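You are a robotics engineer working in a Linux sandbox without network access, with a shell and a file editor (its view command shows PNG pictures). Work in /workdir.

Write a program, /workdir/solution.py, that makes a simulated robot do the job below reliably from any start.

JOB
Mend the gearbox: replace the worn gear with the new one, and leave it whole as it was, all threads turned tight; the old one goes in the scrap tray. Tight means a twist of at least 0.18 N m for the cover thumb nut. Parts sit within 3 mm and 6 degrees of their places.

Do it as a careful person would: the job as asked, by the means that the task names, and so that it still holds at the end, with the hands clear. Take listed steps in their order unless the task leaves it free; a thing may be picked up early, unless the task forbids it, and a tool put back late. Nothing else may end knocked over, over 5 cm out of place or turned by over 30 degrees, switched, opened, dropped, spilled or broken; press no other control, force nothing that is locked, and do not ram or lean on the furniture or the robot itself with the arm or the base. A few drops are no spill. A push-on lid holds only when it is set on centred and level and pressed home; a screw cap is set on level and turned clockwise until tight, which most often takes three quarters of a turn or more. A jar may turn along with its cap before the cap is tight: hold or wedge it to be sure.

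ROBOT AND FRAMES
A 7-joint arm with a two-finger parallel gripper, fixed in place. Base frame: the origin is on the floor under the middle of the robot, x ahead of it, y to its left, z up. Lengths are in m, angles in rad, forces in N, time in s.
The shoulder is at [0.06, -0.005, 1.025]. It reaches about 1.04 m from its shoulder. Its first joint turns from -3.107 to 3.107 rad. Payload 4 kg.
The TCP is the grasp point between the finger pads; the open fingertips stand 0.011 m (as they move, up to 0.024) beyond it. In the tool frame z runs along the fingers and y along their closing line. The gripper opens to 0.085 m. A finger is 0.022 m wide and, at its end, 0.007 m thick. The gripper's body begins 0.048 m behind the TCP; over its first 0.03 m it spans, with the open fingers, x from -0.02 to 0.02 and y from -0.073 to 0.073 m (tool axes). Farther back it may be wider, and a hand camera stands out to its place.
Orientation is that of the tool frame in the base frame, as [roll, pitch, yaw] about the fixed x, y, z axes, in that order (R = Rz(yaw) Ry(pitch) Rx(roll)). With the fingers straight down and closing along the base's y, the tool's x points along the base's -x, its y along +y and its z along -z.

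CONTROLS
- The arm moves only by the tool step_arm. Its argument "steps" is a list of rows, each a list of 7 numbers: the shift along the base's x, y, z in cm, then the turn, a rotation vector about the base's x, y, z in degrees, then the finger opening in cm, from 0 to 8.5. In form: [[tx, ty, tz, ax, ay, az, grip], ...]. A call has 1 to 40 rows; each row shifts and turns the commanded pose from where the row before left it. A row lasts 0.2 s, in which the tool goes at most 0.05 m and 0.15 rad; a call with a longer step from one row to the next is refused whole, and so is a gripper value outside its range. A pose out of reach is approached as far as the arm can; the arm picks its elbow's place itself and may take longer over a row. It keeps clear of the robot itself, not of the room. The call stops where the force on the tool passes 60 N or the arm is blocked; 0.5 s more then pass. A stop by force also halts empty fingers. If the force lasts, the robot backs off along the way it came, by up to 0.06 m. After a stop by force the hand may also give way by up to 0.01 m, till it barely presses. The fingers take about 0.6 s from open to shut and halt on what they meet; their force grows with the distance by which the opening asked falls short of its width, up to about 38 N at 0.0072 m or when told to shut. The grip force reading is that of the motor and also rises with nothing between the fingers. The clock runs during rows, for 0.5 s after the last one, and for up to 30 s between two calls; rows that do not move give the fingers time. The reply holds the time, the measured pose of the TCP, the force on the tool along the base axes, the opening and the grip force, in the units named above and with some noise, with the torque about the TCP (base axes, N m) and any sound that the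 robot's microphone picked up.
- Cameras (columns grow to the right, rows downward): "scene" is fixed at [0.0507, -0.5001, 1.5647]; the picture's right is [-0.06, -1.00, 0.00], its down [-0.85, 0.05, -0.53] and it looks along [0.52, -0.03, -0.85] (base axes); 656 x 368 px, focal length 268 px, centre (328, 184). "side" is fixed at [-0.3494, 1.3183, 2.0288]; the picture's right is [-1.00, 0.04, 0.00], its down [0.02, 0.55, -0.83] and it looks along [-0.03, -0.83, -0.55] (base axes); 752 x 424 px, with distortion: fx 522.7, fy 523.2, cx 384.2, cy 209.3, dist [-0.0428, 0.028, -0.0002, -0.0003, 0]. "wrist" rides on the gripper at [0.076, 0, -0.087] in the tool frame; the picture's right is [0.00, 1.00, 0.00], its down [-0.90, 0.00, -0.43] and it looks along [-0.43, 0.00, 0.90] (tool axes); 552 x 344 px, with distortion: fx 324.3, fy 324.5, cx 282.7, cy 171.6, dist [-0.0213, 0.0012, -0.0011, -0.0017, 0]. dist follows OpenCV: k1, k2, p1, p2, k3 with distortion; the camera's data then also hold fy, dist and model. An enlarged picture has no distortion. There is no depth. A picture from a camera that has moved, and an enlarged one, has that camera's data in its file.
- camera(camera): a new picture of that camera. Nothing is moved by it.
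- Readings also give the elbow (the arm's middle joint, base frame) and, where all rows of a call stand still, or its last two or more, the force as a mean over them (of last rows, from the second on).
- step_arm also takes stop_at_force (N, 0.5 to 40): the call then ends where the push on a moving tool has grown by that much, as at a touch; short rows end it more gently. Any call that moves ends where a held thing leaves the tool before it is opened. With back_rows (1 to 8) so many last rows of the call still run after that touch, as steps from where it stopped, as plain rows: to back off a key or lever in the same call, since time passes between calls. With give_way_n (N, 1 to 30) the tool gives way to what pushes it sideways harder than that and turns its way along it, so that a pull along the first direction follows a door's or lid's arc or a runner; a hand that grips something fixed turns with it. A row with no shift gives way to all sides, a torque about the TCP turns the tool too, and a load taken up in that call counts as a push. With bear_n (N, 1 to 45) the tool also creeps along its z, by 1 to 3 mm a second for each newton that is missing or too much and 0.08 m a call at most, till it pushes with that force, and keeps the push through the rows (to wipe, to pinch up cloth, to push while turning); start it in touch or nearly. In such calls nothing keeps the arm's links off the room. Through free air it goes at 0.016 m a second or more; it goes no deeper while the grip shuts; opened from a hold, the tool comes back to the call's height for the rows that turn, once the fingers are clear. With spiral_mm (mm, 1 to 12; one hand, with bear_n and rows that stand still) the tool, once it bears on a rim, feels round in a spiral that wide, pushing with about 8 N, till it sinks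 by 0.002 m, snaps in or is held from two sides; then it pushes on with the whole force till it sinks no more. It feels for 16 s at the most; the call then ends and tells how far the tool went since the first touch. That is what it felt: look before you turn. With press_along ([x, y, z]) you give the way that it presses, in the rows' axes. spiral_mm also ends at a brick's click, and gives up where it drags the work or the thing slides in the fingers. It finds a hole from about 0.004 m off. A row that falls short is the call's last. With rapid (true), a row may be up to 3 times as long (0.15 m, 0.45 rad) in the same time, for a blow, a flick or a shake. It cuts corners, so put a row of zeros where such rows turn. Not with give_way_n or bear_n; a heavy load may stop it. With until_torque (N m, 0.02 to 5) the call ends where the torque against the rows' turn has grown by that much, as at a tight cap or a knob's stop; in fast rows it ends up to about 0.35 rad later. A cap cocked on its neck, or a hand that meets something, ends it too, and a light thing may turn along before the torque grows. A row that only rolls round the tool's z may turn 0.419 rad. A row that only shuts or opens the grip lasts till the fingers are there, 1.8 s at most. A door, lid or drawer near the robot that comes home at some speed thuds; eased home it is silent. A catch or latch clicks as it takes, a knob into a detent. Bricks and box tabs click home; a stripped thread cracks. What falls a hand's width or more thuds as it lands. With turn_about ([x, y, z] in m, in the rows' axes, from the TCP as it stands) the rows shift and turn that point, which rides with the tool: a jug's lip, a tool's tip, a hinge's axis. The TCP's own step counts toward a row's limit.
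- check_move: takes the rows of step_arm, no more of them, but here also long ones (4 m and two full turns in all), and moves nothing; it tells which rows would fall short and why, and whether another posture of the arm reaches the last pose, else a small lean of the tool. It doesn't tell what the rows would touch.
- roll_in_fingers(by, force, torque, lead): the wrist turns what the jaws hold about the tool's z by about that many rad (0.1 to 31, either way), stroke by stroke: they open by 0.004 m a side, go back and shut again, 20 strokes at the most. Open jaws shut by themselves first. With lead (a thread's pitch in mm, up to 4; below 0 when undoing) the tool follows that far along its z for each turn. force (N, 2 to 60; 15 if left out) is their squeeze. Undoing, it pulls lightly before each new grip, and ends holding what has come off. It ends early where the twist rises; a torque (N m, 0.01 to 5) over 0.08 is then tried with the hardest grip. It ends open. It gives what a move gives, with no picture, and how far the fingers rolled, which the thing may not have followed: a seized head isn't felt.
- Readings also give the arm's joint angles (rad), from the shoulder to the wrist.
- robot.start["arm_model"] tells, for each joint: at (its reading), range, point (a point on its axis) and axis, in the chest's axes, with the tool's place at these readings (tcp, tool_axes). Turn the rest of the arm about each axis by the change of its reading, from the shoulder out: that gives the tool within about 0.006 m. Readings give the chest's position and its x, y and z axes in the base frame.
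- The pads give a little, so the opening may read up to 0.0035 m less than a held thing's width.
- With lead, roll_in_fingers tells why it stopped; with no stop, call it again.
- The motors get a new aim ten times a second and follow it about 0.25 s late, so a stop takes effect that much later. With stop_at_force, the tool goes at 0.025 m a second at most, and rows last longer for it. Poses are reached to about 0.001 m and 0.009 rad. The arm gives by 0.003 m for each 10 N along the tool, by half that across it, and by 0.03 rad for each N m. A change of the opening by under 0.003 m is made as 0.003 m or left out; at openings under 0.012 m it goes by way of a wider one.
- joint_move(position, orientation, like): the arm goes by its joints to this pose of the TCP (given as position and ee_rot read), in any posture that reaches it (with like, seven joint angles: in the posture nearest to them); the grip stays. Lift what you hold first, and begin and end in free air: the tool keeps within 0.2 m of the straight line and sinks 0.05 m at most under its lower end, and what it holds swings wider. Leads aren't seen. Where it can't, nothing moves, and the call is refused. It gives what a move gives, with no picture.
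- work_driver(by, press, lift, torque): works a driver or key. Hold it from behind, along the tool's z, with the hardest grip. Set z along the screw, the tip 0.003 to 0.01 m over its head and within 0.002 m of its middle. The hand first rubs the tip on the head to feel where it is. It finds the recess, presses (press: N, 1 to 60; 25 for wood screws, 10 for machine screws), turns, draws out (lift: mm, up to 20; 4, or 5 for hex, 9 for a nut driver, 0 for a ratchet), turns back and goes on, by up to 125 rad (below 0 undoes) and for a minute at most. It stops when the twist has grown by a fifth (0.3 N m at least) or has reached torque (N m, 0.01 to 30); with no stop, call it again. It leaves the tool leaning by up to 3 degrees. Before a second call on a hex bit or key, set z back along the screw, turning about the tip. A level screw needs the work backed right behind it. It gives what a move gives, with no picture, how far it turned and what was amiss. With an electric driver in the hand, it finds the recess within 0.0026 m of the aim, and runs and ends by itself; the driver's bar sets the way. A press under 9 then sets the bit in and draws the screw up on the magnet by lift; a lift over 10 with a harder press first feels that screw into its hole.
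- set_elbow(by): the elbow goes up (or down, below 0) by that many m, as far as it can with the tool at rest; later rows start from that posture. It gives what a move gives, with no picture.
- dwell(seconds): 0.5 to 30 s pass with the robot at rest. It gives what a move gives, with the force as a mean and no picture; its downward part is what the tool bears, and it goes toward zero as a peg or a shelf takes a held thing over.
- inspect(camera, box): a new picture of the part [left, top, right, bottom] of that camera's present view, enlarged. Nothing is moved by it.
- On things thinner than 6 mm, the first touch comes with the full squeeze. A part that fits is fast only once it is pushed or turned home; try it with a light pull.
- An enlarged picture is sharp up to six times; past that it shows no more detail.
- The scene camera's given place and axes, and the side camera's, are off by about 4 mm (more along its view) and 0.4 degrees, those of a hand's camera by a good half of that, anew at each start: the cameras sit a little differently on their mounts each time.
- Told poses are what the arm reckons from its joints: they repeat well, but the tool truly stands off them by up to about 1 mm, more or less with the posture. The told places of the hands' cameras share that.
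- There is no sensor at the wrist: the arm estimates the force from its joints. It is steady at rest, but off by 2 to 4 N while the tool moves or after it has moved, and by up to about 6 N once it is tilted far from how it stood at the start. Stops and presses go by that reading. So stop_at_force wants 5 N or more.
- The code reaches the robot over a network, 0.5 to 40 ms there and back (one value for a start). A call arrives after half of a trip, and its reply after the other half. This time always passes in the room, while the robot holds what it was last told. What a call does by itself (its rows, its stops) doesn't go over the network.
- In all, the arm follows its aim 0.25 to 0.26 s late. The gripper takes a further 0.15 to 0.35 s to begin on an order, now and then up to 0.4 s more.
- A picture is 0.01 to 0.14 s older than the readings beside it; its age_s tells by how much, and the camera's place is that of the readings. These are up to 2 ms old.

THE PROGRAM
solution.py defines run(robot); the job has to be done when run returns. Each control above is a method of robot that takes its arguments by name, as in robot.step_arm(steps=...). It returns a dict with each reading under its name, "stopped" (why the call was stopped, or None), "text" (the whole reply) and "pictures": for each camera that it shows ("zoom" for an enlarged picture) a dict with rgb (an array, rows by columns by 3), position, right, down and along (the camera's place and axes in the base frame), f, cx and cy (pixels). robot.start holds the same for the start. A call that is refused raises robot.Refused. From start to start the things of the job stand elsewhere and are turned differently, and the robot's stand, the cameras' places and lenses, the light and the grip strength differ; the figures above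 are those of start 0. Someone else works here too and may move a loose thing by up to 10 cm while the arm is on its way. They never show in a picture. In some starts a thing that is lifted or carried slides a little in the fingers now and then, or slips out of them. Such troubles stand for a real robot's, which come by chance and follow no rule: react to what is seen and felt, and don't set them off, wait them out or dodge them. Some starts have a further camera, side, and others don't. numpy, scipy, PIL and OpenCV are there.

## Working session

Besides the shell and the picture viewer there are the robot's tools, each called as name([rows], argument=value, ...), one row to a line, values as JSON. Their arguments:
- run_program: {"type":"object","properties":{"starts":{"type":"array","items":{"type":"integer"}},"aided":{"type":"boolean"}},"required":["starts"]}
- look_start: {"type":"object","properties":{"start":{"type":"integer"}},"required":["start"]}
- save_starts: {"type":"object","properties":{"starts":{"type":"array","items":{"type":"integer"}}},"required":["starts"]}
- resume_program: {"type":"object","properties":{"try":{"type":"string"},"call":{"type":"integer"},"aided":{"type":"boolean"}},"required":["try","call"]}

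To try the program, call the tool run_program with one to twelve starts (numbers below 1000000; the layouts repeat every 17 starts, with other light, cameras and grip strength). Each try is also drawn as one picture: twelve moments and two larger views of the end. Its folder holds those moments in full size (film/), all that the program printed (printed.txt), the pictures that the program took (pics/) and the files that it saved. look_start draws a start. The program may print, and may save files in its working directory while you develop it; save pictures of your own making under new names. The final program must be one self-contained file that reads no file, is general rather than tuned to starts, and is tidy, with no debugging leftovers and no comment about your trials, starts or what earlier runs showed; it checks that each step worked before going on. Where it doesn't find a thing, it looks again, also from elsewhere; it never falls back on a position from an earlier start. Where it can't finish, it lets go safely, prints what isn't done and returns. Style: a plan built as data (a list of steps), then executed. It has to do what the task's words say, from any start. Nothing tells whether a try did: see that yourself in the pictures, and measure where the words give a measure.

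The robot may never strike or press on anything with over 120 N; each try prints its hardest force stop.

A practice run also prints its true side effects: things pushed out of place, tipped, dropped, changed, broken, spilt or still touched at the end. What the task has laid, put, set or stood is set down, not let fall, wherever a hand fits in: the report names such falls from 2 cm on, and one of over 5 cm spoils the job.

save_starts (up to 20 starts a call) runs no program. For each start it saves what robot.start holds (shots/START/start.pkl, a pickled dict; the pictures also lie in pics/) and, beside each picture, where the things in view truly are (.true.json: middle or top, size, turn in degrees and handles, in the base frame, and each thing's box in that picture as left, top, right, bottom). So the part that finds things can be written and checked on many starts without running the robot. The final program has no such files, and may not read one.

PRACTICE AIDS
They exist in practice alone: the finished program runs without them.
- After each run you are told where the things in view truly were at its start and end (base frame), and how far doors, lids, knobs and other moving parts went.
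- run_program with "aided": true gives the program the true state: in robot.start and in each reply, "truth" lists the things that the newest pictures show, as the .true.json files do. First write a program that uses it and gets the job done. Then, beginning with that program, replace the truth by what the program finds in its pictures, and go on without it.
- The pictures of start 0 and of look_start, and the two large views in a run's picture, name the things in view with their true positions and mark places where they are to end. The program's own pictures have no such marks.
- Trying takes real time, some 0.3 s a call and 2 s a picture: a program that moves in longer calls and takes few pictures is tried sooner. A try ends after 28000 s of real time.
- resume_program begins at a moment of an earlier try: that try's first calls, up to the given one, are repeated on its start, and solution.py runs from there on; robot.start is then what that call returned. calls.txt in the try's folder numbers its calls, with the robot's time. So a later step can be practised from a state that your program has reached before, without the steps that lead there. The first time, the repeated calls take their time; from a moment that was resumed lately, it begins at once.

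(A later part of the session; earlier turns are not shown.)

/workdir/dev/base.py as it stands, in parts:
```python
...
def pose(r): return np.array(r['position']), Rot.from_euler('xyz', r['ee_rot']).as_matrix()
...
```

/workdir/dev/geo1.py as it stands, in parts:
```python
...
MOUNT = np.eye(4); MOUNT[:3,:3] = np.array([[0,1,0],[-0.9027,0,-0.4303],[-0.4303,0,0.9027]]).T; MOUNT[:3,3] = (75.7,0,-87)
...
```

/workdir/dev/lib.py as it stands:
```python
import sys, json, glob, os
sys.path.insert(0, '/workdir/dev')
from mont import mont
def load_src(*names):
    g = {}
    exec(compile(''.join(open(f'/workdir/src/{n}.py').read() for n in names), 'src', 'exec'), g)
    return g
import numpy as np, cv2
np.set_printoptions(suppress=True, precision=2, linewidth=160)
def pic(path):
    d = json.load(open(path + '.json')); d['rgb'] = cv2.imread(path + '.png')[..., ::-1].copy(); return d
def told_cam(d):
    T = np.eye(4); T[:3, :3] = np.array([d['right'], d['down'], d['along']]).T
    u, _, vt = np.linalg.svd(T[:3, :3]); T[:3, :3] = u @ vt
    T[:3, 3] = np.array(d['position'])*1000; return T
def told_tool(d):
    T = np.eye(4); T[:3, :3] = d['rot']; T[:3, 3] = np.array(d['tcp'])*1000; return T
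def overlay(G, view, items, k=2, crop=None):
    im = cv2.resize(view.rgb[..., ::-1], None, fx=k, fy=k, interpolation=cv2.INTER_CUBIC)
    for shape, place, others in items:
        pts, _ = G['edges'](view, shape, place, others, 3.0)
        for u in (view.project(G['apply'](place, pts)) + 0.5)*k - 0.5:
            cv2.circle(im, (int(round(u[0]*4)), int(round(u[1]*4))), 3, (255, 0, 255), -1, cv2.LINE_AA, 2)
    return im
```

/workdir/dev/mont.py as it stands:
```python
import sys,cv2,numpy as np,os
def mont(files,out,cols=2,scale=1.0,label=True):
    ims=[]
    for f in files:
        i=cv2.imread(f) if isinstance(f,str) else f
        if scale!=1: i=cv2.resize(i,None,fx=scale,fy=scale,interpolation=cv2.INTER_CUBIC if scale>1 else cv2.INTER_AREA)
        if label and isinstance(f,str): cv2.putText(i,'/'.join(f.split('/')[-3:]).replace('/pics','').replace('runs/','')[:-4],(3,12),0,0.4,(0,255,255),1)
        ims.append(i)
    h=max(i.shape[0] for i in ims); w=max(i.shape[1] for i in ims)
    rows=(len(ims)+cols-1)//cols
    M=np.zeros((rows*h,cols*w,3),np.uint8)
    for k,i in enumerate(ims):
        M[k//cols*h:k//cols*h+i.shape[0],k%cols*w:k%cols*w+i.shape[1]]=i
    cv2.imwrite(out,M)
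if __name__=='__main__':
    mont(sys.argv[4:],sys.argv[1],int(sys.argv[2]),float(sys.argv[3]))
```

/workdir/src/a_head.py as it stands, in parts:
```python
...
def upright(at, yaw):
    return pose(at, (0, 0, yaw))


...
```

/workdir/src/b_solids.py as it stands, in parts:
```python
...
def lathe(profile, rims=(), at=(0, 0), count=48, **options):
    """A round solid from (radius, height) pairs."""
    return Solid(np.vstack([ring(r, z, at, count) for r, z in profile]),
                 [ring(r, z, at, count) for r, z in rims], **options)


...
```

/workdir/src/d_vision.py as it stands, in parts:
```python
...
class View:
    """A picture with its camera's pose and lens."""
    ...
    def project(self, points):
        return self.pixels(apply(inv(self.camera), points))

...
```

```bash
cd /workdir; ls -ld --time-style=full-iso runs/0[12][90-9]_start*; for d in runs/019* runs/020*; do echo $d; cut -c1-200 $d/printed.txt | sed 's/truth //; s/stopped in row/sir/; s/the force on the tool.*//; s/T \[[^]]*\]//'; done
```

```text
drwxr-xr-x 4 agent agent 4096 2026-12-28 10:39:53.333168932 +0000 runs/010_start0
drwxr-xr-x 4 agent agent 4096 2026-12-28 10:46:04.425152267 +0000 runs/011_start0
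drwxr-xr-x 4 agent agent 4096 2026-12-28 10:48:32.885145599 +0000 runs/012_start0
drwxr-xr-x 4 agent agent 4096 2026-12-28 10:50:31.181140287 +0000 runs/013_start0
drwxr-xr-x 4 agent agent 4096 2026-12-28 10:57:45.757120771 +0000 runs/014_start0
drwxr-xr-x 4 agent agent 4096 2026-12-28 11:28:12.309038742 +0000 runs/015_start0
drwxr-xr-x 4 agent agent 4096 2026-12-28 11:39:52.189007311 +0000 runs/016_start0
drwxr-xr-x 4 agent agent 4096 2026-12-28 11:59:35.760954158 +0000 runs/017_start0
drwxr-xr-x 4 agent agent 4096 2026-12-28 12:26:30.908881624 +0000 runs/018_start0
drwxr-xr-x 4 agent agent 4096 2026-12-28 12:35:32.800857288 +0000 runs/019_start1
drwxr-xr-x 4 agent agent 4096 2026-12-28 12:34:31.744860030 +0000 runs/019_start14
drwxr-xr-x 4 agent agent 4096 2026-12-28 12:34:29.060860151 +0000 runs/019_start2
drwxr-xr-x 4 agent agent 4096 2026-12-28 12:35:37.416857081 +0000 runs/019_start3
drwxr-xr-x 4 agent agent 4096 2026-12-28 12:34:34.672859899 +0000 runs/019_start5
drwxr-xr-x 4 agent agent 4096 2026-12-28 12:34:33.512859951 +0000 runs/019_start8
runs/019_start1
cap [ 28.4  34.9 950.8] [-0.4  0.2 -0.2] [ 0.05 -0.28  0.08] F [0.2, -0.8, 0.6]  o 0.0209 32.4 t 22.6  []
pull [ 28.6  34.9 962.1] [-0.6  0.1 -0.9] [ 0.05 -0.12  0.13] F [1.4, -1.3, -0.1]  o 0.0209 32.6 t 23.5  []
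   ice cream churn [  0.   0. 827.] -135.0 0 [0.748, 0.906]
   brass drive pinion [ 29.7  35.4 908. ] -135.0 2 [0.873, 0.944]
   red churn crank [ -5.7  35.4 945. ] -135.0 3 [0.922, 0.969]
   black crank cap [ 28.3  35.4 944. ] -135.0 2 [0.936, 0.952]
pull [ 28.5  34.6 965.9] [-0.7  0.4 -0.1] [-0.03 -0.2   0.13] F [1.3, -1.2, -1.7]  o 0.0209 32.6 t 24.2  []
pull [ 28.4  34.9 967. ] [-0.4  0.3 -2. ] [ 0.13 -0.2   0.13] F [1.3, -1.4, -5.0]  o 0.0209 33.2 t 24.9  []
pull [ 28.5  35.  972.6] [-0.4  0.1  0.6] [ 0.05 -0.28  0.13] F [1.3, -0.7, 1.1]  o 0.0209 32.7 t 25.6  ['pop']
pull [ 28.5  34.9 974.9] [-0.5  0.2 -0.1] [ 0.05 -0.28  0.13] F [1.9, -0.8, -0.5]  o 0.0209 32.8 t 26.4  []
pull [ 28.5  35.  978.6] [-0.4  0.1  0.6] [ 0.05 -0.28  0.13] F [0.8, -0.7, -0.9]  o 0.0209 33.3 t 27.1  []
pull [ 28.4  35.2 980.7] [-0.2  0.  -0.3] [ 0.05 -0.28  0.13] F [0.2, -0.3, -0.9]  o 0.0209 33.1 t 27.8  []
pull [ 28.4  35.1 983.9] [-0.2  0.1 -0.1] [ 0.05 -0.28  0.13] F [1.2, -0.7, -1.7]  o 0.0209 33.0 t 28.5  []
pull [ 28.4  35.1 987.1] [-0.2  0.1  0.1] [ 0.05 -0.28  0.13] F [1.1, -0.4, -1.8]  o 0.0209 32.5 t 29.2  []
   ice cream churn [  0.   0. 827.] -135.0 0 [0.748, 0.906]
   brass drive pinion [ 29.   34.6 897. ] -124.0 2 [0.862, 0.932]
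   red churn crank [ -5.7  28.3 932. ] -124.0 8 [0.905, 0.959]
   black crank cap [ 28.3  35.4 969. ] -135.0 2 [0.96, 0.977]
touch [ 28.2  35.1 952. ] [0. 0. 0.] [0. 0. 0.] F [1.6, -1.2, 1.9]  o 0.0209 32.9 t 32.6 sir 13: 
bear 12 [ 29.   35.5 951.8] [0. 0. 0.] [0. 0. 0.] F [0.3, -0.1, 12.4]  o 0.0209 33.4 t 34.7  []
   brass drive pinion [ 29.7  35.4 897. ] -124.0 1 [0.862, 0.932]
   red churn crank [ -4.2  29.7 933. ] -124.0 6 [0.906, 0.959]
   black crank cap [ 29.   36.1 934. ] -135.0 2 [0.925, 0.942]
bear 25 [ 28.8  35.4 950.7] [0. 0. 0.] [0. 0. 0.] F [-3.2, 2.1, 24.9]  o 0.0209 32.3 t 36.9  ['snap']
   brass drive pinion [ 29.7  35.4 897. ] -124.0 2 [0.861, 0.932]
   red churn crank [ -4.2  29.7 934. ] -124.0 3 [0.911, 0.958]
   black crank cap [ 29.   36.1 932. ] -136.0 2 [0.924, 0.941]
bear 40 [ 28.8  35.6 947.1] [0. 0. 0.] [0. 0. 0.] F [-5.3, 3.5, 39.6]  o 0.0211 32.7 t 39.0  []
   brass drive pinion [ 29.7  35.4 897. ] -124.0 2 [0.861, 0.932]
   red churn crank [ -4.2  29.7 935. ] -125.0 2 [0.912, 0.958]
   black crank cap [ 29.   36.1 932. ] -136.0 2 [0.924, 0.941]
   ice cream churn [  0.   0. 827.] -135.0 0 [0.748, 0.906]
   brass drive pinion [ 29.7  35.4 897. ] -124.0 2 [0.861, 0.932]
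   red churn crank [ -4.9  29.  934. ] -124.0 3 [0.91, 0.958]
   black crank cap [ 28.3  35.4 933. ] -136.0 2 [0.924, 0.941]
runs/019_start14
cap [ 28.6  34.9 950.6] [-0.6  0.1 -0.4] [ 0.26  0.07 -0.09] F [-0.9, -0.9, 0.3]  o 0.0209 32.9 t 21.5  []
pull [ 27.8  35.  963. ] [0.1 0.6 0. ] [-0.03 -0.06  0.02] F [-1.1, -0.8, 0.4]  o 0.0209 32.9 t 22.3  ['pop']
   ice cream churn [  0.   0. 827.] -135.0 0 [0.748, 0.906]
   brass drive pinion [ 29.   34.6 897. ] -135.0 2 [0.862, 0.932]
   red churn crank [ -6.4  34.6 932. ] -135.0 7 [0.905, 0.959]
   black crank cap [ 27.6  34.6 946. ] -135.0 2 [0.938, 0.954]
pull [ 28.3  34.6 965.6] [-0.5  0.5 -0.4] [-0.03 -0.06 -0.09] F [-0.3, -0.2, -0.3]  o 0.0209 32.8 t 23.1  []
pull [ 28.3  34.8 968.7] [-0.4  0.4 -0.3] [-0.03 -0.06 -0.09] F [-1.0, -0.3, 0.0]  o 0.0209 33.0 t 23.9  []
pull [ 28.4  34.9 972.3] [-0.4  0.3  0.3] [-0.11 -0.14 -0.09] F [-0.8, -0.3, 0.9]  o 0.0209 32.3 t 24.6  []
pull [ 28.1  35.1 974.9] [-0.1  0.3 -0.1] [-0.03 -0.06  0.02] F [-1.5, 0.1, 0.1]  o 0.0209 33.1 t 25.4  []
pull [ 28.6  34.9 978.3] [-0.5  0.1  0.3] [-0.03 -0.06 -0.09] F [-0.6, 0.0, 0.2]  o 0.0209 33.2 t 26.1  []
pull [ 28.4  35.3 980.9] [-0.1  0.  -0.1] [-0.03 -0.06  0.02] F [-0.6, 0.7, 0.6]  o 0.0209 33.2 t 26.9  []
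pull [ 28.2  35.  983.5] [-0.2  0.3 -0.5] [ 0.05 -0.14  0.02] F [0.0, -0.2, -0.5]  o 0.0209 33.0 t 27.6  []
pull [ 27.9  35.1 987. ] [0.1 0.4 0. ] [-0.03 -0.06  0.02] F [-0.3, 0.0, 1.1]  o 0.0209 32.6 t 28.3  []
   ice cream churn [  0.   0. 827.] -135.0 0 [0.748, 0.906]
   brass drive pinion [ 29.   34.6 897. ] -135.0 2 [0.862, 0.932]
   red churn crank [ -6.4  34.6 932. ] -135.0 7 [0.905, 0.959]
   black crank cap [ 27.6  34.6 969. ] -135.0 2 [0.961, 0.977]
touch [ 28.6  35.2 951.7] [-0.3 -0.1  1.7] [-0.11 -0.14 -0.09] F [-0.7, -0.4, 3.4]  o 0.0209 33.2 t 31.5  []
bear 12 [ 28.8  35.7 951.6] [0. 0. 0.] [0. 0. 0.] F [-1.1, 0.2, 11.6]  o 0.0209 32.7 t 33.7  []
   brass drive pinion [ 29.7  35.4 897. ] -135.0 1 [0.862, 0.932]
   red churn crank [ -5.7  35.4 932. ] -135.0 6 [0.906, 0.959]
   black crank cap [ 28.3  35.4 934. ] -135.0 2 [0.925, 0.942]
bear 25 [ 29.8  35.9 949.5] [0. 0. 0.] [0. 0. 0.] F [-3.5, 1.9, 24.4]  o 0.0211 32.2 t 35.9  ['snap']
   brass drive pinion [ 29.7  35.4 897. ] -135.0 1 [0.862, 0.932]
   red churn crank [ -3.5  36.1 934. ] -136.0 2 [0.911, 0.958]
   black crank cap [ 29.   36.1 932. ] -135.0 1 [0.924, 0.941]
bear 40 [ 29.7  35.8 947.3] [0. 0. 0.] [0. 0. 0.] F [-5.2, 6.1, 40.4]  o 0.0211 32.9 t 38.1  []
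   brass drive pinion [ 29.7  35.4 897. ] -135.0 1 [0.862, 0.932]
   red churn crank [ -2.8  35.4 935. ] -135.0 2 [0.913, 0.958]
   black crank cap [ 29.7  35.4 932. ] -135.0 1 [0.924, 0.941]
   ice cream churn [  0.   0. 827.] -135.0 0 [0.748, 0.906]
   brass drive pinion [ 29.   34.6 897. ] -135.0 2 [0.862, 0.932]
   red churn crank [ -4.9  34.6 934. ] -135.0 3 [0.91, 0.958]
   black crank cap [ 28.3  33.9 933. ] -135.0 2 [0.924, 0.941]
runs/019_start2
cap [ 27.4  34.9 950.2] [ 0.4  0.  -0.8] [0.17 0.17 0.12] F [-0.8, 1.9, 1.2]  o 0.0209 42.1 t 20.2  []
pull [ 27.8  34.  962.6] [-0.5  0.3 -0.4] [0.25 0.09 0.12] F [0.4, 0.4, 0.6]  o 0.0209 41.6 t 21.1  ['pop']
   ice cream churn [  0.   0. 827.] -135.0 0 [0.748, 0.906]
   brass drive pinion [ 29.   34.6 897. ] -135.0 2 [0.862, 0.932]
   red churn crank [ -6.4  34.6 932. ] -135.0 7 [0.905, 0.959]
   black crank cap [ 28.3  33.9 945. ] -135.0 2 [0.936, 0.953]
pull [ 28.1  34.9 965.1] [-0.1 -0.6 -0.9] [0.17 0.17 0.12] F [-0.7, 0.2, 0.3]  o 0.0209 41.9 t 21.8  []
pull [ 27.3  34.6 968.8] [ 0.3  0.2 -0.2] [0.05 0.05 0.12] F [-2.0, 1.0, 0.1]  o 0.0209 41.4 t 22.7  []
pull [ 27.   34.6 971.4] [ 0.5  0.4 -0.6] [0.05 0.05 0.12] F [-1.3, 0.0, -0.6]  o 0.0209 41.7 t 23.4  []
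pull [ 27.3  34.5 974.5] [ 0.2  0.3 -0.5] [0.05 0.05 0.12] F [-0.5, -0.3, -0.7]  o 0.0209 42.0 t 24.1  []
pull [ 27.5  34.6 977.2] [ 0.1  0.1 -0.8] [0.05 0.05 0.12] F [-1.2, 1.5, 0.0]  o 0.0209 42.2 t 24.8  []
pull [ 27.4  34.6 980.6] [ 0.2  0.1 -0.4] [0.09 0.09 0.12] F [-2.1, 1.5, 0.0]  o 0.0209 41.9 t 25.5  []
pull [ 27.3  34.5 984.2] [0.2 0.3 0.2] [0.05 0.05 0.12] F [0.4, 0.4, 0.4]  o 0.0209 41.6 t 26.2  []
pull [ 27.4  34.4 987. ] [ 0.1  0.3 -0. ] [0.05 0.05 0.12] F [-1.5, 0.6, -0.2]  o 0.0209 41.6 t 26.9  []
   ice cream churn [  0.   0. 827.] -135.0 0 [0.748, 0.906]
   brass drive pinion [ 29.   34.6 897. ] -135.0 2 [0.862, 0.932]
   red churn crank [ -6.4  34.6 932. ] -135.0 7 [0.905, 0.959]
   black crank cap [ 27.6  34.6 969. ] -135.0 2 [0.961, 0.977]
touch [ 27.7  34.5 951.6] [-0.1  0.   1.6] [-0.04 -0.04  0.12] F [-0.7, -0.6, 1.5]  o 0.0209 41.9 t 30.1  []
bear 12 [ 28.1  35.1 951.1] [0. 0. 0.] [0. 0. 0.] F [-2.0, -0.4, 12.0]  o 0.0209 41.4 t 32.2  []
   brass drive pinion [ 29.7  35.4 897. ] -135.0 1 [0.862, 0.932]
   red churn crank [ -5.7  35.4 933. ] -135.0 6 [0.907, 0.959]
   black crank cap [ 28.3  35.4 933. ] -135.0 2 [0.925, 0.942]
bear 25 [ 28.4  35.8 950.2] [0. 0. 0.] [0. 0. 0.] F [-4.9, 3.8, 25.3]  o 0.0209 42.2 t 34.3  ['snap']
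   brass drive pinion [ 29.7  35.4 897. ] -135.0 1 [0.862, 0.932]
   red churn crank [ -4.2  35.4 934. ] -135.0 3 [0.911, 0.958]
   black crank cap [ 29.   36.1 932. ] -135.0 2 [0.924, 0.941]
bear 40 [ 28.7  35.1 948.1] [0. 0. 0.] [0. 0. 0.] F [-5.3, 5.9, 40.5]  o 0.0209 41.3 t 36.4  []
   brass drive pinion [ 29.7  35.4 897. ] -135.0 1 [0.862, 0.932]
   red churn crank [ -3.5  36.1 935. ] -135.0 1 [0.913, 0.957]
   black crank cap [ 29.   36.1 932. ] -135.0 2 [0.924, 0.941]
   ice cream churn [  0.   0. 827.] -135.0 0 [0.748, 0.906]
   brass drive pinion [ 29.   34.6 897. ] -135.0 2 [0.862, 0.932]
   red churn crank [ -5.7  35.4 934. ] -135.0 3 [0.91, 0.958]
   black crank cap [ 27.6  34.6 933. ] -135.0 2 [0.924, 0.941]
runs/019_start3
cap [ 27.8  34.3 951.5] [-0.3  0.1  0.5] [-0.21 -0.05  0.15] F [-1.3, -0.8, -1.6]  o 0.0207 30.7 t 22.7  []
pull [ 27.4  34.4 962.6] [-0.   0.3 -0.4] [-0.13  0.03  0.15] F [-1.6, -0.7, -2.6]  o 0.0207 30.2 t 23.4  []
   ice cream churn [  0.   0. 827.] -135.0 0 [0.748, 0.906]
   brass drive pinion [ 29.   34.6 907. ] -135.0 2 [0.872, 0.943]
   red churn crank [ -5.7  33.9 944. ] -135.0 3 [0.92, 0.968]
   black crank cap [ 27.6  34.6 943. ] -135.0 2 [0.935, 0.951]
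pull [ 27.5  34.2 965.7] [-0.2  0.4 -0.3] [-0.21 -0.05  0.15] F [-2.2, -0.9, -2.5]  o 0.0207 30.7 t 24.2  []
pull [ 27.4  34.4 967.6] [ 0.1  0.3 -1.4] [-0.13  0.03  0.15] F [-2.0, -2.0, -3.4]  o 0.0207 30.2 t 24.9  []
pull [ 27.4  34.4 972. ] [-0.   0.3  0. ] [-0.21 -0.05  0.15] F [-1.0, -1.5, -2.1]  o 0.0207 30.5 t 25.7  ['pop']
pull [ 27.6  34.3 974.8] [-0.2  0.2 -0.2] [-0.21 -0.05  0.15] F [-1.0, -0.2, -1.6]  o 0.0207 30.9 t 26.4  []
pull [ 27.5  34.3 978.3] [-0.1  0.3  0.3] [-0.21 -0.05  0.15] F [-1.5, -0.7, -1.5]  o 0.0207 30.9 t 27.1  []
pull [ 27.7  34.6 981.1] [-0.  -0.1  0.1] [-0.21 -0.05  0.15] F [-1.8, 0.2, -2.3]  o 0.0207 30.7 t 27.9  []
pull [ 27.8  34.4 983.9] [-0.2 -0.  -0.1] [-0.21 -0.05  0.15] F [-2.6, -0.2, -3.2]  o 0.0207 30.9 t 28.6  []
pull [ 27.4  34.2 987.2] [-0.1  0.4  0.2] [-0.21 -0.05  0.15] F [-2.0, -1.2, -2.1]  o 0.0207 30.7 t 29.3  []
   ice cream churn [  0.   0. 827.] -135.0 0 [0.748, 0.906]
   brass drive pinion [ 29.   34.6 897. ] -128.0 2 [0.862, 0.932]
   red churn crank [ -5.7  29.7 932. ] -128.0 7 [0.905, 0.959]
   black crank cap [ 27.6  34.6 968. ] -119.0 2 [0.96, 0.977]
touch [ 27.7  34.2 952.5] [0. 0. 0.] [0. 0. 0.] F [-1.6, -1.3, 1.1]  o 0.0207 30.6 t 32.7 sir 13: 
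bear 12 [ 27.8  34.7 952.3] [0. 0. 0.] [0. 0. 0.] F [-2.8, -0.9, 11.9]  o 0.0207 30.5 t 34.8  []
   brass drive pinion [ 29.   34.6 897. ] -124.0 2 [0.862, 0.932]
   red churn crank [ -4.9  27.6 932. ] -124.0 6 [0.906, 0.959]
   black crank cap [ 28.3  35.4 934. ] -119.0 2 [0.925, 0.942]
bear 25 [ 28.8  35.2 951.1] [0. 0. 0.] [0. 0. 0.] F [-4.8, 1.2, 24.2]  o 0.0207 31.0 t 37.0  ['snap']
   brass drive pinion [ 29.7  35.4 897. ] -124.0 1 [0.862, 0.932]
   red churn crank [ -4.2  29.7 934. ] -125.0 2 [0.911, 0.958]
   black crank cap [ 29.   36.1 932. ] -119.0 1 [0.924, 0.941]
bear 40 [ 29.1  35.6 948. ] [0. 0. 0.] [0. 0. 0.] F [-7.3, 4.3, 40.3]  o 0.0207 31.1 t 39.1  []
   brass drive pinion [ 29.7  35.4 897. ] -124.0 1 [0.862, 0.932]
   red churn crank [ -3.5  29.  935. ] -124.0 1 [0.912, 0.957]
   black crank cap [ 29.7  35.4 932. ] -119.0 1 [0.924, 0.941]
   ice cream churn [  0.   0. 827.] -135.0 0 [0.748, 0.906]
   brass drive pinion [ 29.   34.6 897. ] -124.0 2 [0.862, 0.932]
   red churn crank [ -4.9  27.6 934. ] -124.0 3 [0.91, 0.958]
   black crank cap [ 27.6  34.6 933. ] -119.0 2 [0.924, 0.941]
runs/019_start5
cap [ 10.8  12.7 950.8] [-3.6 27.4 -0.2] [-0.02 -0.19  0.22] F [-0.6, 0.3, 1.7]  o 0.0 22.0 t 21.5  []
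pull [ 10.8  12.7 962.2] [-3.6 27.4 -0.8] [-0.02 -0.19  0.22] F [-1.5, 0.7, 0.3]  o 0.0 21.7 t 22.2  []
   ice cream churn [  0.   0. 827.] -135.0 0 [0.748, 0.906]
   brass drive pinion [ 29.   34.6 897. ] -130.0 2 [0.862, 0.932]
   red churn crank [ -5.7  31.1 934. ] -130.0 3 [0.91, 0.958]
   black crank cap [ 28.3  33.9 933. ] -129.0 2 [0.924, 0.941]
pull [ 10.8  12.7 965.7] [-3.6 27.4 -0.3] [-0.02 -0.19  0.22] F [-1.0, 0.5, 0.2]  o 0.0 22.2 t 22.9  []
pull [ 11.   12.7 968.2] [-3.7 27.3 -0.8] [-0.02 -0.19  0.22] F [-0.9, 0.2, -0.5]  o 0.0 21.9 t 23.6  []
pull [ 11.   12.7 971.1] [-3.7 27.2 -0.9] [-0.02 -0.19  0.22] F [-0.9, 0.9, -0.2]  o 0.0 22.2 t 24.4  []
pull [ 11.   12.7 974.1] [-3.7 27.2 -0.9] [-0.02 -0.19  0.22] F [-0.6, 0.6, -0.4]  o 0.0 21.7 t 25.1  []
pull [ 11.   12.9 977.4] [-3.5 27.1 -0.6] [-0.02 -0.19  0.22] F [-0.9, -0.2, -0.9]  o 0.0 22.4 t 25.8  []
pull [ 11.2  13.  980.4] [-3.6 26.9 -0.6] [-0.02 -0.19  0.22] F [-1.0, 0.2, -0.4]  o 0.0 21.9 t 26.5  []
pull [ 11.2  13.1 983.3] [-3.6 26.8 -0.7] [-0.02 -0.19  0.22] F [-1.0, 0.3, -0.2]  o 0.0 22.1 t 27.2  []
pull [ 11.2  13.2 986.5] [-3.5 26.8 -0.5] [-0.02 -0.19  0.22] F [-1.0, 0.2, -1.3]  o 0.0 22.0 t 28.0  []
   ice cream churn [  0.   0. 827.] -135.0 0 [0.748, 0.906]
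   brass drive pinion [ 29.   34.6 897. ] -130.0 2 [0.862, 0.932]
   red churn crank [ -5.7  31.1 934. ] -130.0 3 [0.91, 0.958]
   black crank cap [ 28.3  33.9 933. ] -129.0 2 [0.924, 0.941]
touch [ 11.   12.7 949.5] [-3.7 27.3 -0.5] [-0.02 -0.19  0.22] F [-0.8, -0.5, 2.0]  o 0.0 22.2 t 31.1  []
bear 12 [ 10.8  13.5 940.5] [0. 0. 0.] [0. 0. 0.] F [-3.0, 0.8, 11.2]  o 0.0 21.8 t 33.2  []
   brass drive pinion [ 29.   34.6 897. ] -130.0 2 [0.862, 0.932]
   red churn crank [ -5.7  32.5 934. ] -130.0 3 [0.91, 0.958]
   black crank cap [ 27.6  34.6 933. ] -130.0 2 [0.924, 0.941]
bear 25 [ 10.3  14.2 939.5] [0. 0. 0.] [0. 0. 0.] F [-6.5, 4.8, 25.6]  o 0.0 21.9 t 35.4  ['pop']
   brass drive pinion [ 29.   34.6 897. ] -131.0 2 [0.861, 0.932]
   red churn crank [ -7.1  32.5 932. ] -131.0 9 [0.903, 0.96]
   black crank cap [ 27.6  36.1 934. ] -129.0 3 [0.925, 0.943]
bear 40 [ 10.1  14.6 939.1] [0. 0. 0.] [0. 0. 0.] F [-9.0, 8.6, 39.8]  o 0.0 22.1 t 37.5  []
   brass drive pinion [ 29.   36.1 897. ] -131.0 2 [0.861, 0.933]
   red churn crank [ -6.4  33.2 931. ] -132.0 10 [0.902, 0.96]
   black crank cap [ 27.6  36.1 934. ] -130.0 4 [0.925, 0.943]
   ice cream churn [ -0.7   0.7 827. ] -135.0 0 [0.748, 0.906]
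   brass drive pinion [ 29.   36.1 897. ] -169.0 2 [0.862, 0.932]
   red churn crank [ -0.7  55.9 932. ] -169.0 8 [0.904, 0.959]
   black crank cap [ 63.6   4.2 909. ] 10.0 180 [0.901, 0.917]
runs/019_start8
cap [ 28.6  34.6 950.3] [ 0.3  0.3 -0.7] [-0.16  0.08  0.21] F [-1.9, 0.8, 2.3]  o 0.0208 40.5 t 20.6  []
pull [ 28.7  34.5 962.1] [ 0.1  0.3 -0.9] [-0.03  0.13  0.21] F [-1.0, -0.8, -1.7]  o 0.0208 40.5 t 21.3  []
   ice cream churn [  0.   0. 827.] -135.0 0 [0.748, 0.906]
   brass drive pinion [ 29.7  33.9 909. ] -135.0 2 [0.873, 0.944]
   red churn crank [ -4.9  34.6 946. ] -135.0 3 [0.922, 0.97]
   black crank cap [ 29.   34.6 944. ] -135.0 2 [0.936, 0.953]
pull [ 29.   34.4 965.4] [-0.2  0.2 -0.6] [-0.08 -0.08  0.21] F [-1.8, 1.0, -1.1]  o 0.0208 40.6 t 22.0  []
pull [ 28.6  34.4 966.8] [ 0.1  0.4 -2.2] [-0.03  0.13  0.21] F [-2.0, 0.1, -4.3]  o 0.0208 40.8 t 22.7  []
pull [ 28.8  34.6 972.1] [0.1 0.2 0.1] [-0.16  0.16  0.21] F [-1.2, -0.7, 0.1]  o 0.0208 40.9 t 23.4  ['pop']
pull [ 28.6  34.4 974.5] [ 0.1  0.4 -0.5] [-0.16  0.16  0.21] F [-1.3, -1.6, 0.0]  o 0.0208 41.2 t 24.2  []
pull [ 28.6  34.3 978.1] [0.  0.5 0.1] [-0.16  0.16  0.21] F [-0.2, -2.5, 0.7]  o 0.0208 41.1 t 24.9  []
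pull [ 28.5  34.3 981.3] [0.1 0.6 0.3] [-0.16  0.16  0.21] F [1.3, -2.2, -0.6]  o 0.0208 40.6 t 25.6  []
pull [ 28.7  34.5 983.6] [ 0.1  0.3 -0.4] [-0.16  0.16  0.21] F [0.7, -2.2, -0.1]  o 0.0208 40.5 t 26.3  []
pull [ 28.5  34.2 986.9] [ 0.   0.7 -0.1] [-0.16  0.16  0.21] F [0.6, -2.1, -0.3]  o 0.0208 41.3 t 27.0  []
   ice cream churn [  0.   0. 827.] -135.0 0 [0.748, 0.906]
   brass drive pinion [ 29.7  33.9 897. ] -135.0 2 [0.862, 0.932]
   red churn crank [ -5.7  33.9 932. ] -135.0 7 [0.906, 0.959]
   black crank cap [ 28.3  33.9 969. ] -135.0 2 [0.961, 0.977]
touch [ 29.2  34.9 951.8] [0. 0. 0.] [0. 0. 0.] F [0.3, -0.8, 1.5]  o 0.0208 40.9 t 30.4 sir 13: 
bear 12 [ 29.3  35.4 951.4] [0. 0. 0.] [0. 0. 0.] F [-0.4, -0.8, 12.0]  o 0.0208 40.9 t 32.5  []
   brass drive pinion [ 30.4  34.6 897. ] -135.0 1 [0.862, 0.932]
   red churn crank [ -4.9  34.6 933. ] -135.0 6 [0.907, 0.959]
   black crank cap [ 29.7  35.4 933. ] -135.0 2 [0.925, 0.942]
bear 25 [ 30.1  35.4 950.1] [0. 0. 0.] [0. 0. 0.] F [-2.9, 1.1, 24.5]  o 0.0208 40.5 t 34.7  ['snap']
   brass drive pinion [ 30.4  34.6 897. ] -135.0 1 [0.862, 0.932]
   red churn crank [ -3.5  36.1 934. ] -135.0 2 [0.911, 0.958]
   black crank cap [ 29.7  35.4 932. ] -135.0 1 [0.924, 0.941]
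bear 40 [ 30.2  35.4 947.8] [0. 0. 0.] [0. 0. 0.] F [-5.8, 3.9, 40.2]  o 0.0208 41.0 t 36.8  []
   brass drive pinion [ 30.4  34.6 897. ] -135.0 1 [0.862, 0.932]
   red churn crank [ -3.5  34.6 935. ] -134.0 1 [0.913, 0.958]
   black crank cap [ 30.4  36.1 932. ] -135.0 1 [0.924, 0.941]
   ice cream churn [  0.   0. 827.] -135.0 0 [0.748, 0.906]
   brass drive pinion [ 29.7  33.9 897. ] -135.0 2 [0.862, 0.932]
   red churn crank [ -4.9  33.2 934. ] -135.0 3 [0.91, 0.958]
   black crank cap [ 28.3  33.9 933. ] -135.0 2 [0.924, 0.941]
runs/020*cut: 'runs/020*/printed.txt': No such file or directory
```

```bash
cd /workdir; cat dev/topview.py | head -30; python3 - <<'E'
import sys; sys.path.insert(0,'dev')
from lib import *
ims=[cv2.resize(cv2.imread(f)[y0:y1,x0:x1],(800,500),interpolation=cv2.INTER_CUBIC) for f,(x0,y0,x1,y1) in [('runs/019_start1/near_135.png',(0,0,552,345)),('runs/019_start2/far.png',(0,0,552,345)),('runs/019_start3/cap_before.png',(0,0,552,345)),('runs/019_start8/pull8.png',(0,0,552,345))]]
mont(ims,'view/a.png',2)
E
```

```text
import sys; sys.path.insert(0,'dev')
from mont import *
import json,pickle
ims=[]
for s in range(17):
    st=pickle.load(open(f'shots/{s}/start.pkl','rb')); p=st['pictures']['scene']
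    T={x['name']:x for x in json.load(open(f'shots/{s}/pics/000_scene.true.json'))['things']}
    c=np.array(T['ice cream churn']['centre']); ex=np.array([-.7071,-.7071,0]); ey=np.array([.7071,-.7071,0])
    k=400
    X,Y=np.meshgrid(np.arange(-0.55,0.55,1/k),np.arange(0.35,-0.25,-1/k))
    P=c+X[...,None]*ex+Y[...,None]*ey; P[...,2]=0.748
    d=P-p['position']; z=d@p['along']
    im=cv2.remap(p['rgb'][...,::-1].copy(),(p['cx']+p['f']*(d@p['right'])/z).astype('f4'),(p['cy']+p['f']*(d@p['down'])/z).astype('f4'),1)
    def px(w): d=np.array(w)-c; return (int((d@ex+0.55)*k),int((0.35-d@ey)*k))
    cv2.circle(im,px(c),int(.09*k),(0,255,0),1)
    cv2.circle(im,px([.06,0,0]),int(.72*k),(255,255,0),1)
    cv2.circle(im,px([.06,0,0]),int(.80*k),(255,0,255),1)
    cv2.putText(im,str(s),(5,20),0,.7,(0,0,255),2)
    ims.append(im)
    l=lambda w:np.round([(np.array(w)-c)@ex,(np.array(w)-c)@ey],3)
    print(s,'gear',l(T['new gear']['centre']),'scrap',l(T['icream scrap']['top']),'shoulder',l([.06,0,0]), 'dist',[round(float(np.hypot(w[0]-.06,w[1])),3) for w in (T['brass drive pinion']['centre'],T['new gear']['centre'],T['icream scrap']['top'])])
mont(ims,'view/a.png',4)
```

View /workdir/view/a.png

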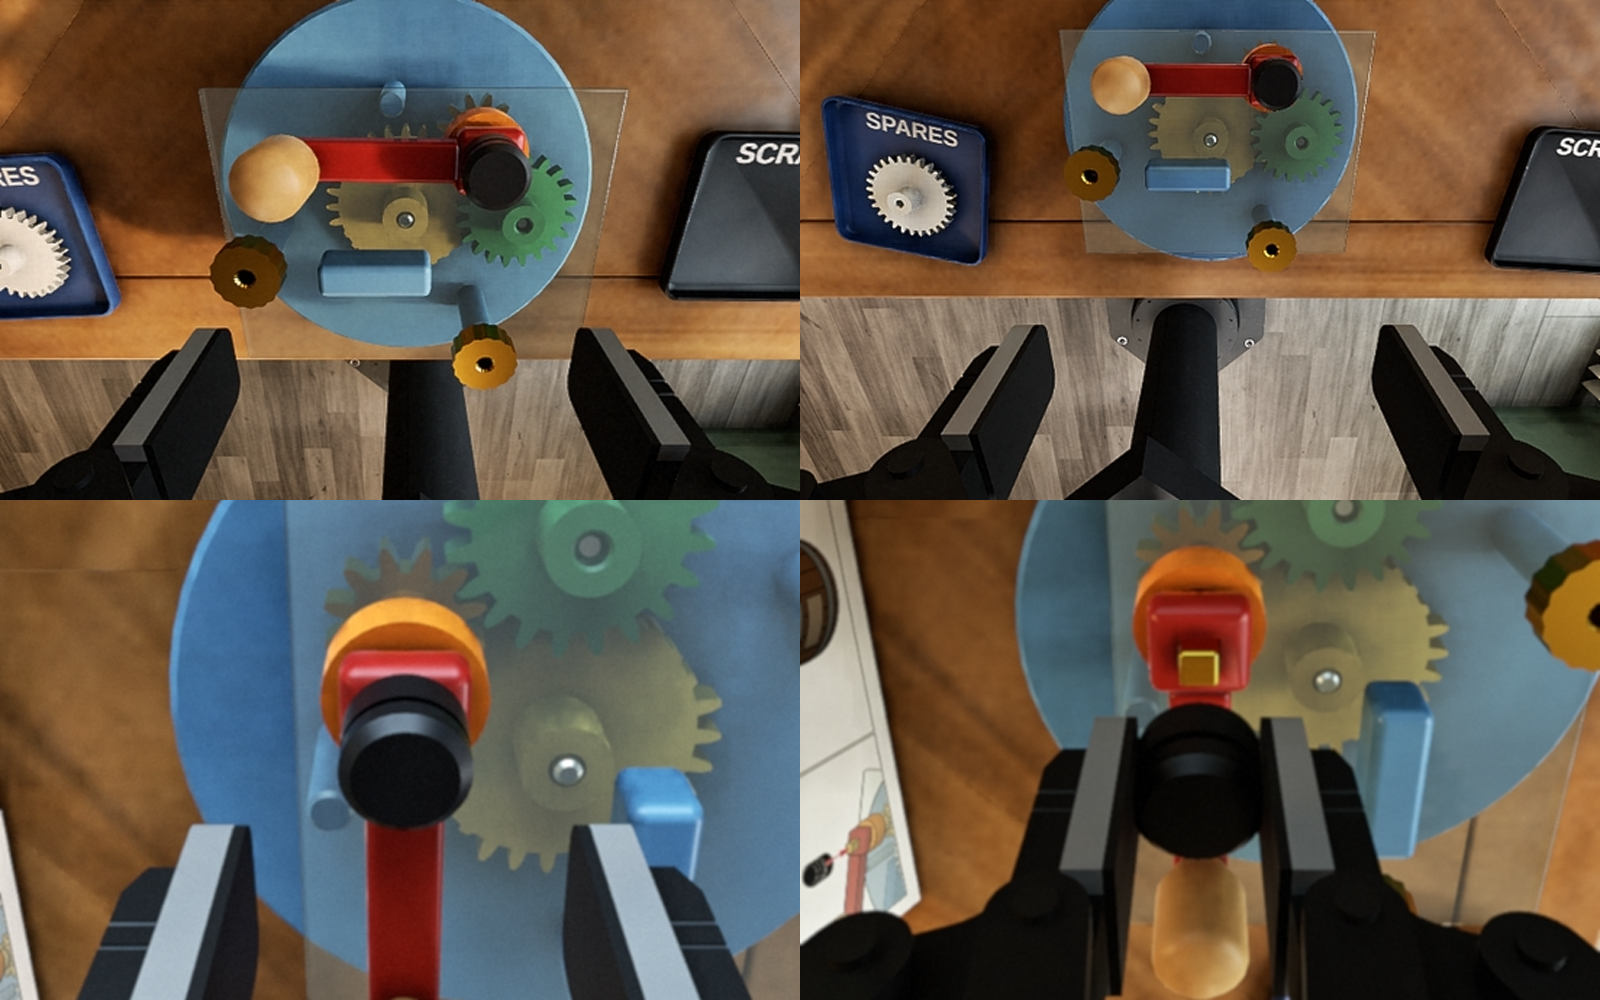

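```bash
cd /workdir; cat > dev/fit.py <<'E'
from lib import *
from scipy.spatial import cKDTree
import copy
def fitdims(G, build, p, free, reaches=(3,2,1.5,1,1), prior=2.0, quiet=False):
    """build(p) -> list of (view, shape, place, others); free: names (dict name->prior sd allowed)"""
    p = dict(p); p0 = dict(p)
    sd = np.array([free[k] if isinstance(free, dict) else prior for k in free]); names = list(free)
    def samples(p, spacing, only=None):
        out = []
        for i, (v, s, T, o) in enumerate(build(p)):
            pts, n = G['edges'](v, s, T, o if spacing > 1 else [], spacing)
            out.append((v, v.project(G['apply'](T, pts)), n))
        return out
    for reach in reaches:
        base = samples(p, 4.0)
        found = [G['nearest_edges'](v, u, n, reach) if len(u) else (np.zeros(0), np.zeros(0)) for v, u, n in base]
        gap, st = (np.concatenate(c) for c in zip(*found))
        J = []
        for k in names:
            q = dict(p); d = 0.15; q[k] += d; col = []
            for (v, u, n), (_, u2, n2) in zip(base, samples(q, 4.0)):
                if not len(u): continue
                if not len(u2): col.append(np.zeros(len(u))); continue
                dist, j = cKDTree(np.c_[u2, 6*n2]).query(np.c_[u, 6*n])
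                col.append(np.where(dist < 4, ((u2[j] - u)*(n + n2[j])/2).sum(1)/d, 0))
            J.append(np.concatenate(col))
        J = np.array(J).T; ch = np.zeros(len(names)); off = np.array([p0[k] - p[k] for k in names])
        for _ in range(5):
            w = 0.2*st/(1 + ((gap - J@ch)/(0.6*reach))**2)**2
            H = J.T@(J*w[:, None]) + np.diag(sd**-2.0)
            ch = np.linalg.solve(H, J.T@(w*gap) + off/sd**2)
        for k, c in zip(names, ch): p[k] += c
    m = float(np.mean(st*np.exp(-0.5*((gap - J@ch)/1.2)**2)))
    if not quiet: print('match %.2f ' % m + ' '.join(f'{k}={p[k]:.2f}±{e:.2f}' for k, e in zip(names, np.sqrt(np.diag(np.linalg.inv(H))))))
    return p
def show(G, items, cols=3, k=1.0, out='view/a.png'):
    views = {}
    for v, s, T, o in items: views.setdefault(id(v.rgb), (v, []))[1].append((s, T, o))
    mont([overlay(G, v, l, k) for v, l in views.values()], out, cols)
def moved(v, cam):
    w = copy.copy(v); w.camera = cam; return w
E
cat > dev/geo2.py <<'E'
from fit import *
G = load_src('a_head', 'b_solids', 'd_vision'); globals().update(G)
from geo1 import MOUNT
P = dict(lidr=90, lidz=111.5, lidt=4, lidc=1, ax=-62, ay=-12, bx=34, by=-54, cx=-6, cy=50, cr=5, gx=50, gy=0, px=30, py=35, postr=6, postz=148, studz=158, pinz=139, pinr=3, bossr=6, bossz=114,
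  X=0, Y=0.8, Z=0, W=0, hx=0, hy=0, hz=0, ha=0, hb=0, hc=0)
def churn(p):
    S = [lathe([(p['lidr'], p['lidz']-p['lidt']), (p['lidr'], p['lidz'])], rims=[(p['lidr'] - p['lidc'], p['lidz'])][:0], count=96)]
    for at, r in [((p['ax'],p['ay']), p['postr']), ((p['bx'],p['by']), p['postr']), ((p['cx'],p['cy']), p['cr'])]:
        S.append(lathe([(r, p['lidz']), (r, p['postz']-1), (r-1, p['postz'])], at=at, count=24))
    for at in [(p['ax'],p['ay']), (p['bx'],p['by'])]:
        S.append(lathe([(3, p['postz']), (3, p['studz']-1), (2, p['studz'])], at=at, count=24))
    for at in [(0,0), (p['gx'],p['gy']), (p['px'],p['py'])]:
        S.append(lathe([(p['pinr'], p['bossz']), (p['pinr'], p['pinz']-1), (p['pinr']-1, p['pinz'])], at=at, count=24))
        S.append(lathe([(p['bossr'], p['lidz']), (p['bossr'], p['bossz'])], at=at, count=24))
    return S
def he(p): return MOUNT @ pose((p['hx'], p['hy'], p['hz']), (p['ha'], p['hb'], p['hc']))
if __name__ == '__main__':
    ds = [pic(f'runs/014_start0/bare_{y}') for y in (135, 225, 45, -20)]
    vs = [View(d, np.eye(4)) for d in ds]
    def build(p):
        S = churn(p); T = upright((459.6 + p['X'], -477.3 + p['Y'], 748 + p['Z']), -135 + p['W'])
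        return [(moved(v, told_tool(d) @ he(p)), S, T, []) for v, d in zip(vs, ds)]
    p = fitdims(G, build, P, dict(X=3, Y=3, W=1, hx=3, hy=3, hz=2, ha=.25, hb=.25, hc=.25), (8, 5, 3, 2))
    p = fitdims(G, build, p, dict(X=3, Y=3, hx=3, hy=3, hz=2, ha=.25, hb=.25, hc=.25, lidr=1, lidz=2, ax=2, ay=2, bx=2, by=2, cx=2, cy=2, cr=1, gx=1, px=2, py=2, postr=1, postz=1, studz=1, pinz=2, pinr=1, bossr=1, W=1))
    json.dump(p, open('dev/p_churn.json', 'w'))
    show(G, build(p), 2, 1.5)
E
time python3 dev/geo2.py
```

```text
match 0.72 X=0.15±0.05 Y=1.19±0.04 W=0.09±0.25 hx=-0.60±0.41 hy=0.72±0.34 hz=-0.26±0.10 ha=-0.28±0.08 hb=0.28±0.12 hc=0.13±0.22
match 0.76 X=0.17±0.06 Y=1.18±0.06 hx=-0.70±0.43 hy=0.50±0.49 hz=0.42±1.05 ha=-0.26±0.13 hb=0.30±0.12 hc=0.14±0.22 lidr=90.00±0.46 lidz=110.73±0.55 ax=-62.25±0.38 ay=-11.88±0.26 bx=34.02±0.28 by=-54.05±0.32 cx=-5.54±0.23 cy=50.11±0.33 cr=4.62±0.13 gx=50.19±0.30 px=29.99±0.25 py=34.84±0.25 postr=6.18±0.10 postz=147.99±0.55 studz=158.27±0.61 pinz=138.84±0.97 pinr=2.83±0.08 bossr=6.14±0.14 W=0.15±0.29
real	0m4.905s
user	0m5.349s
sys	0m0.136s
```

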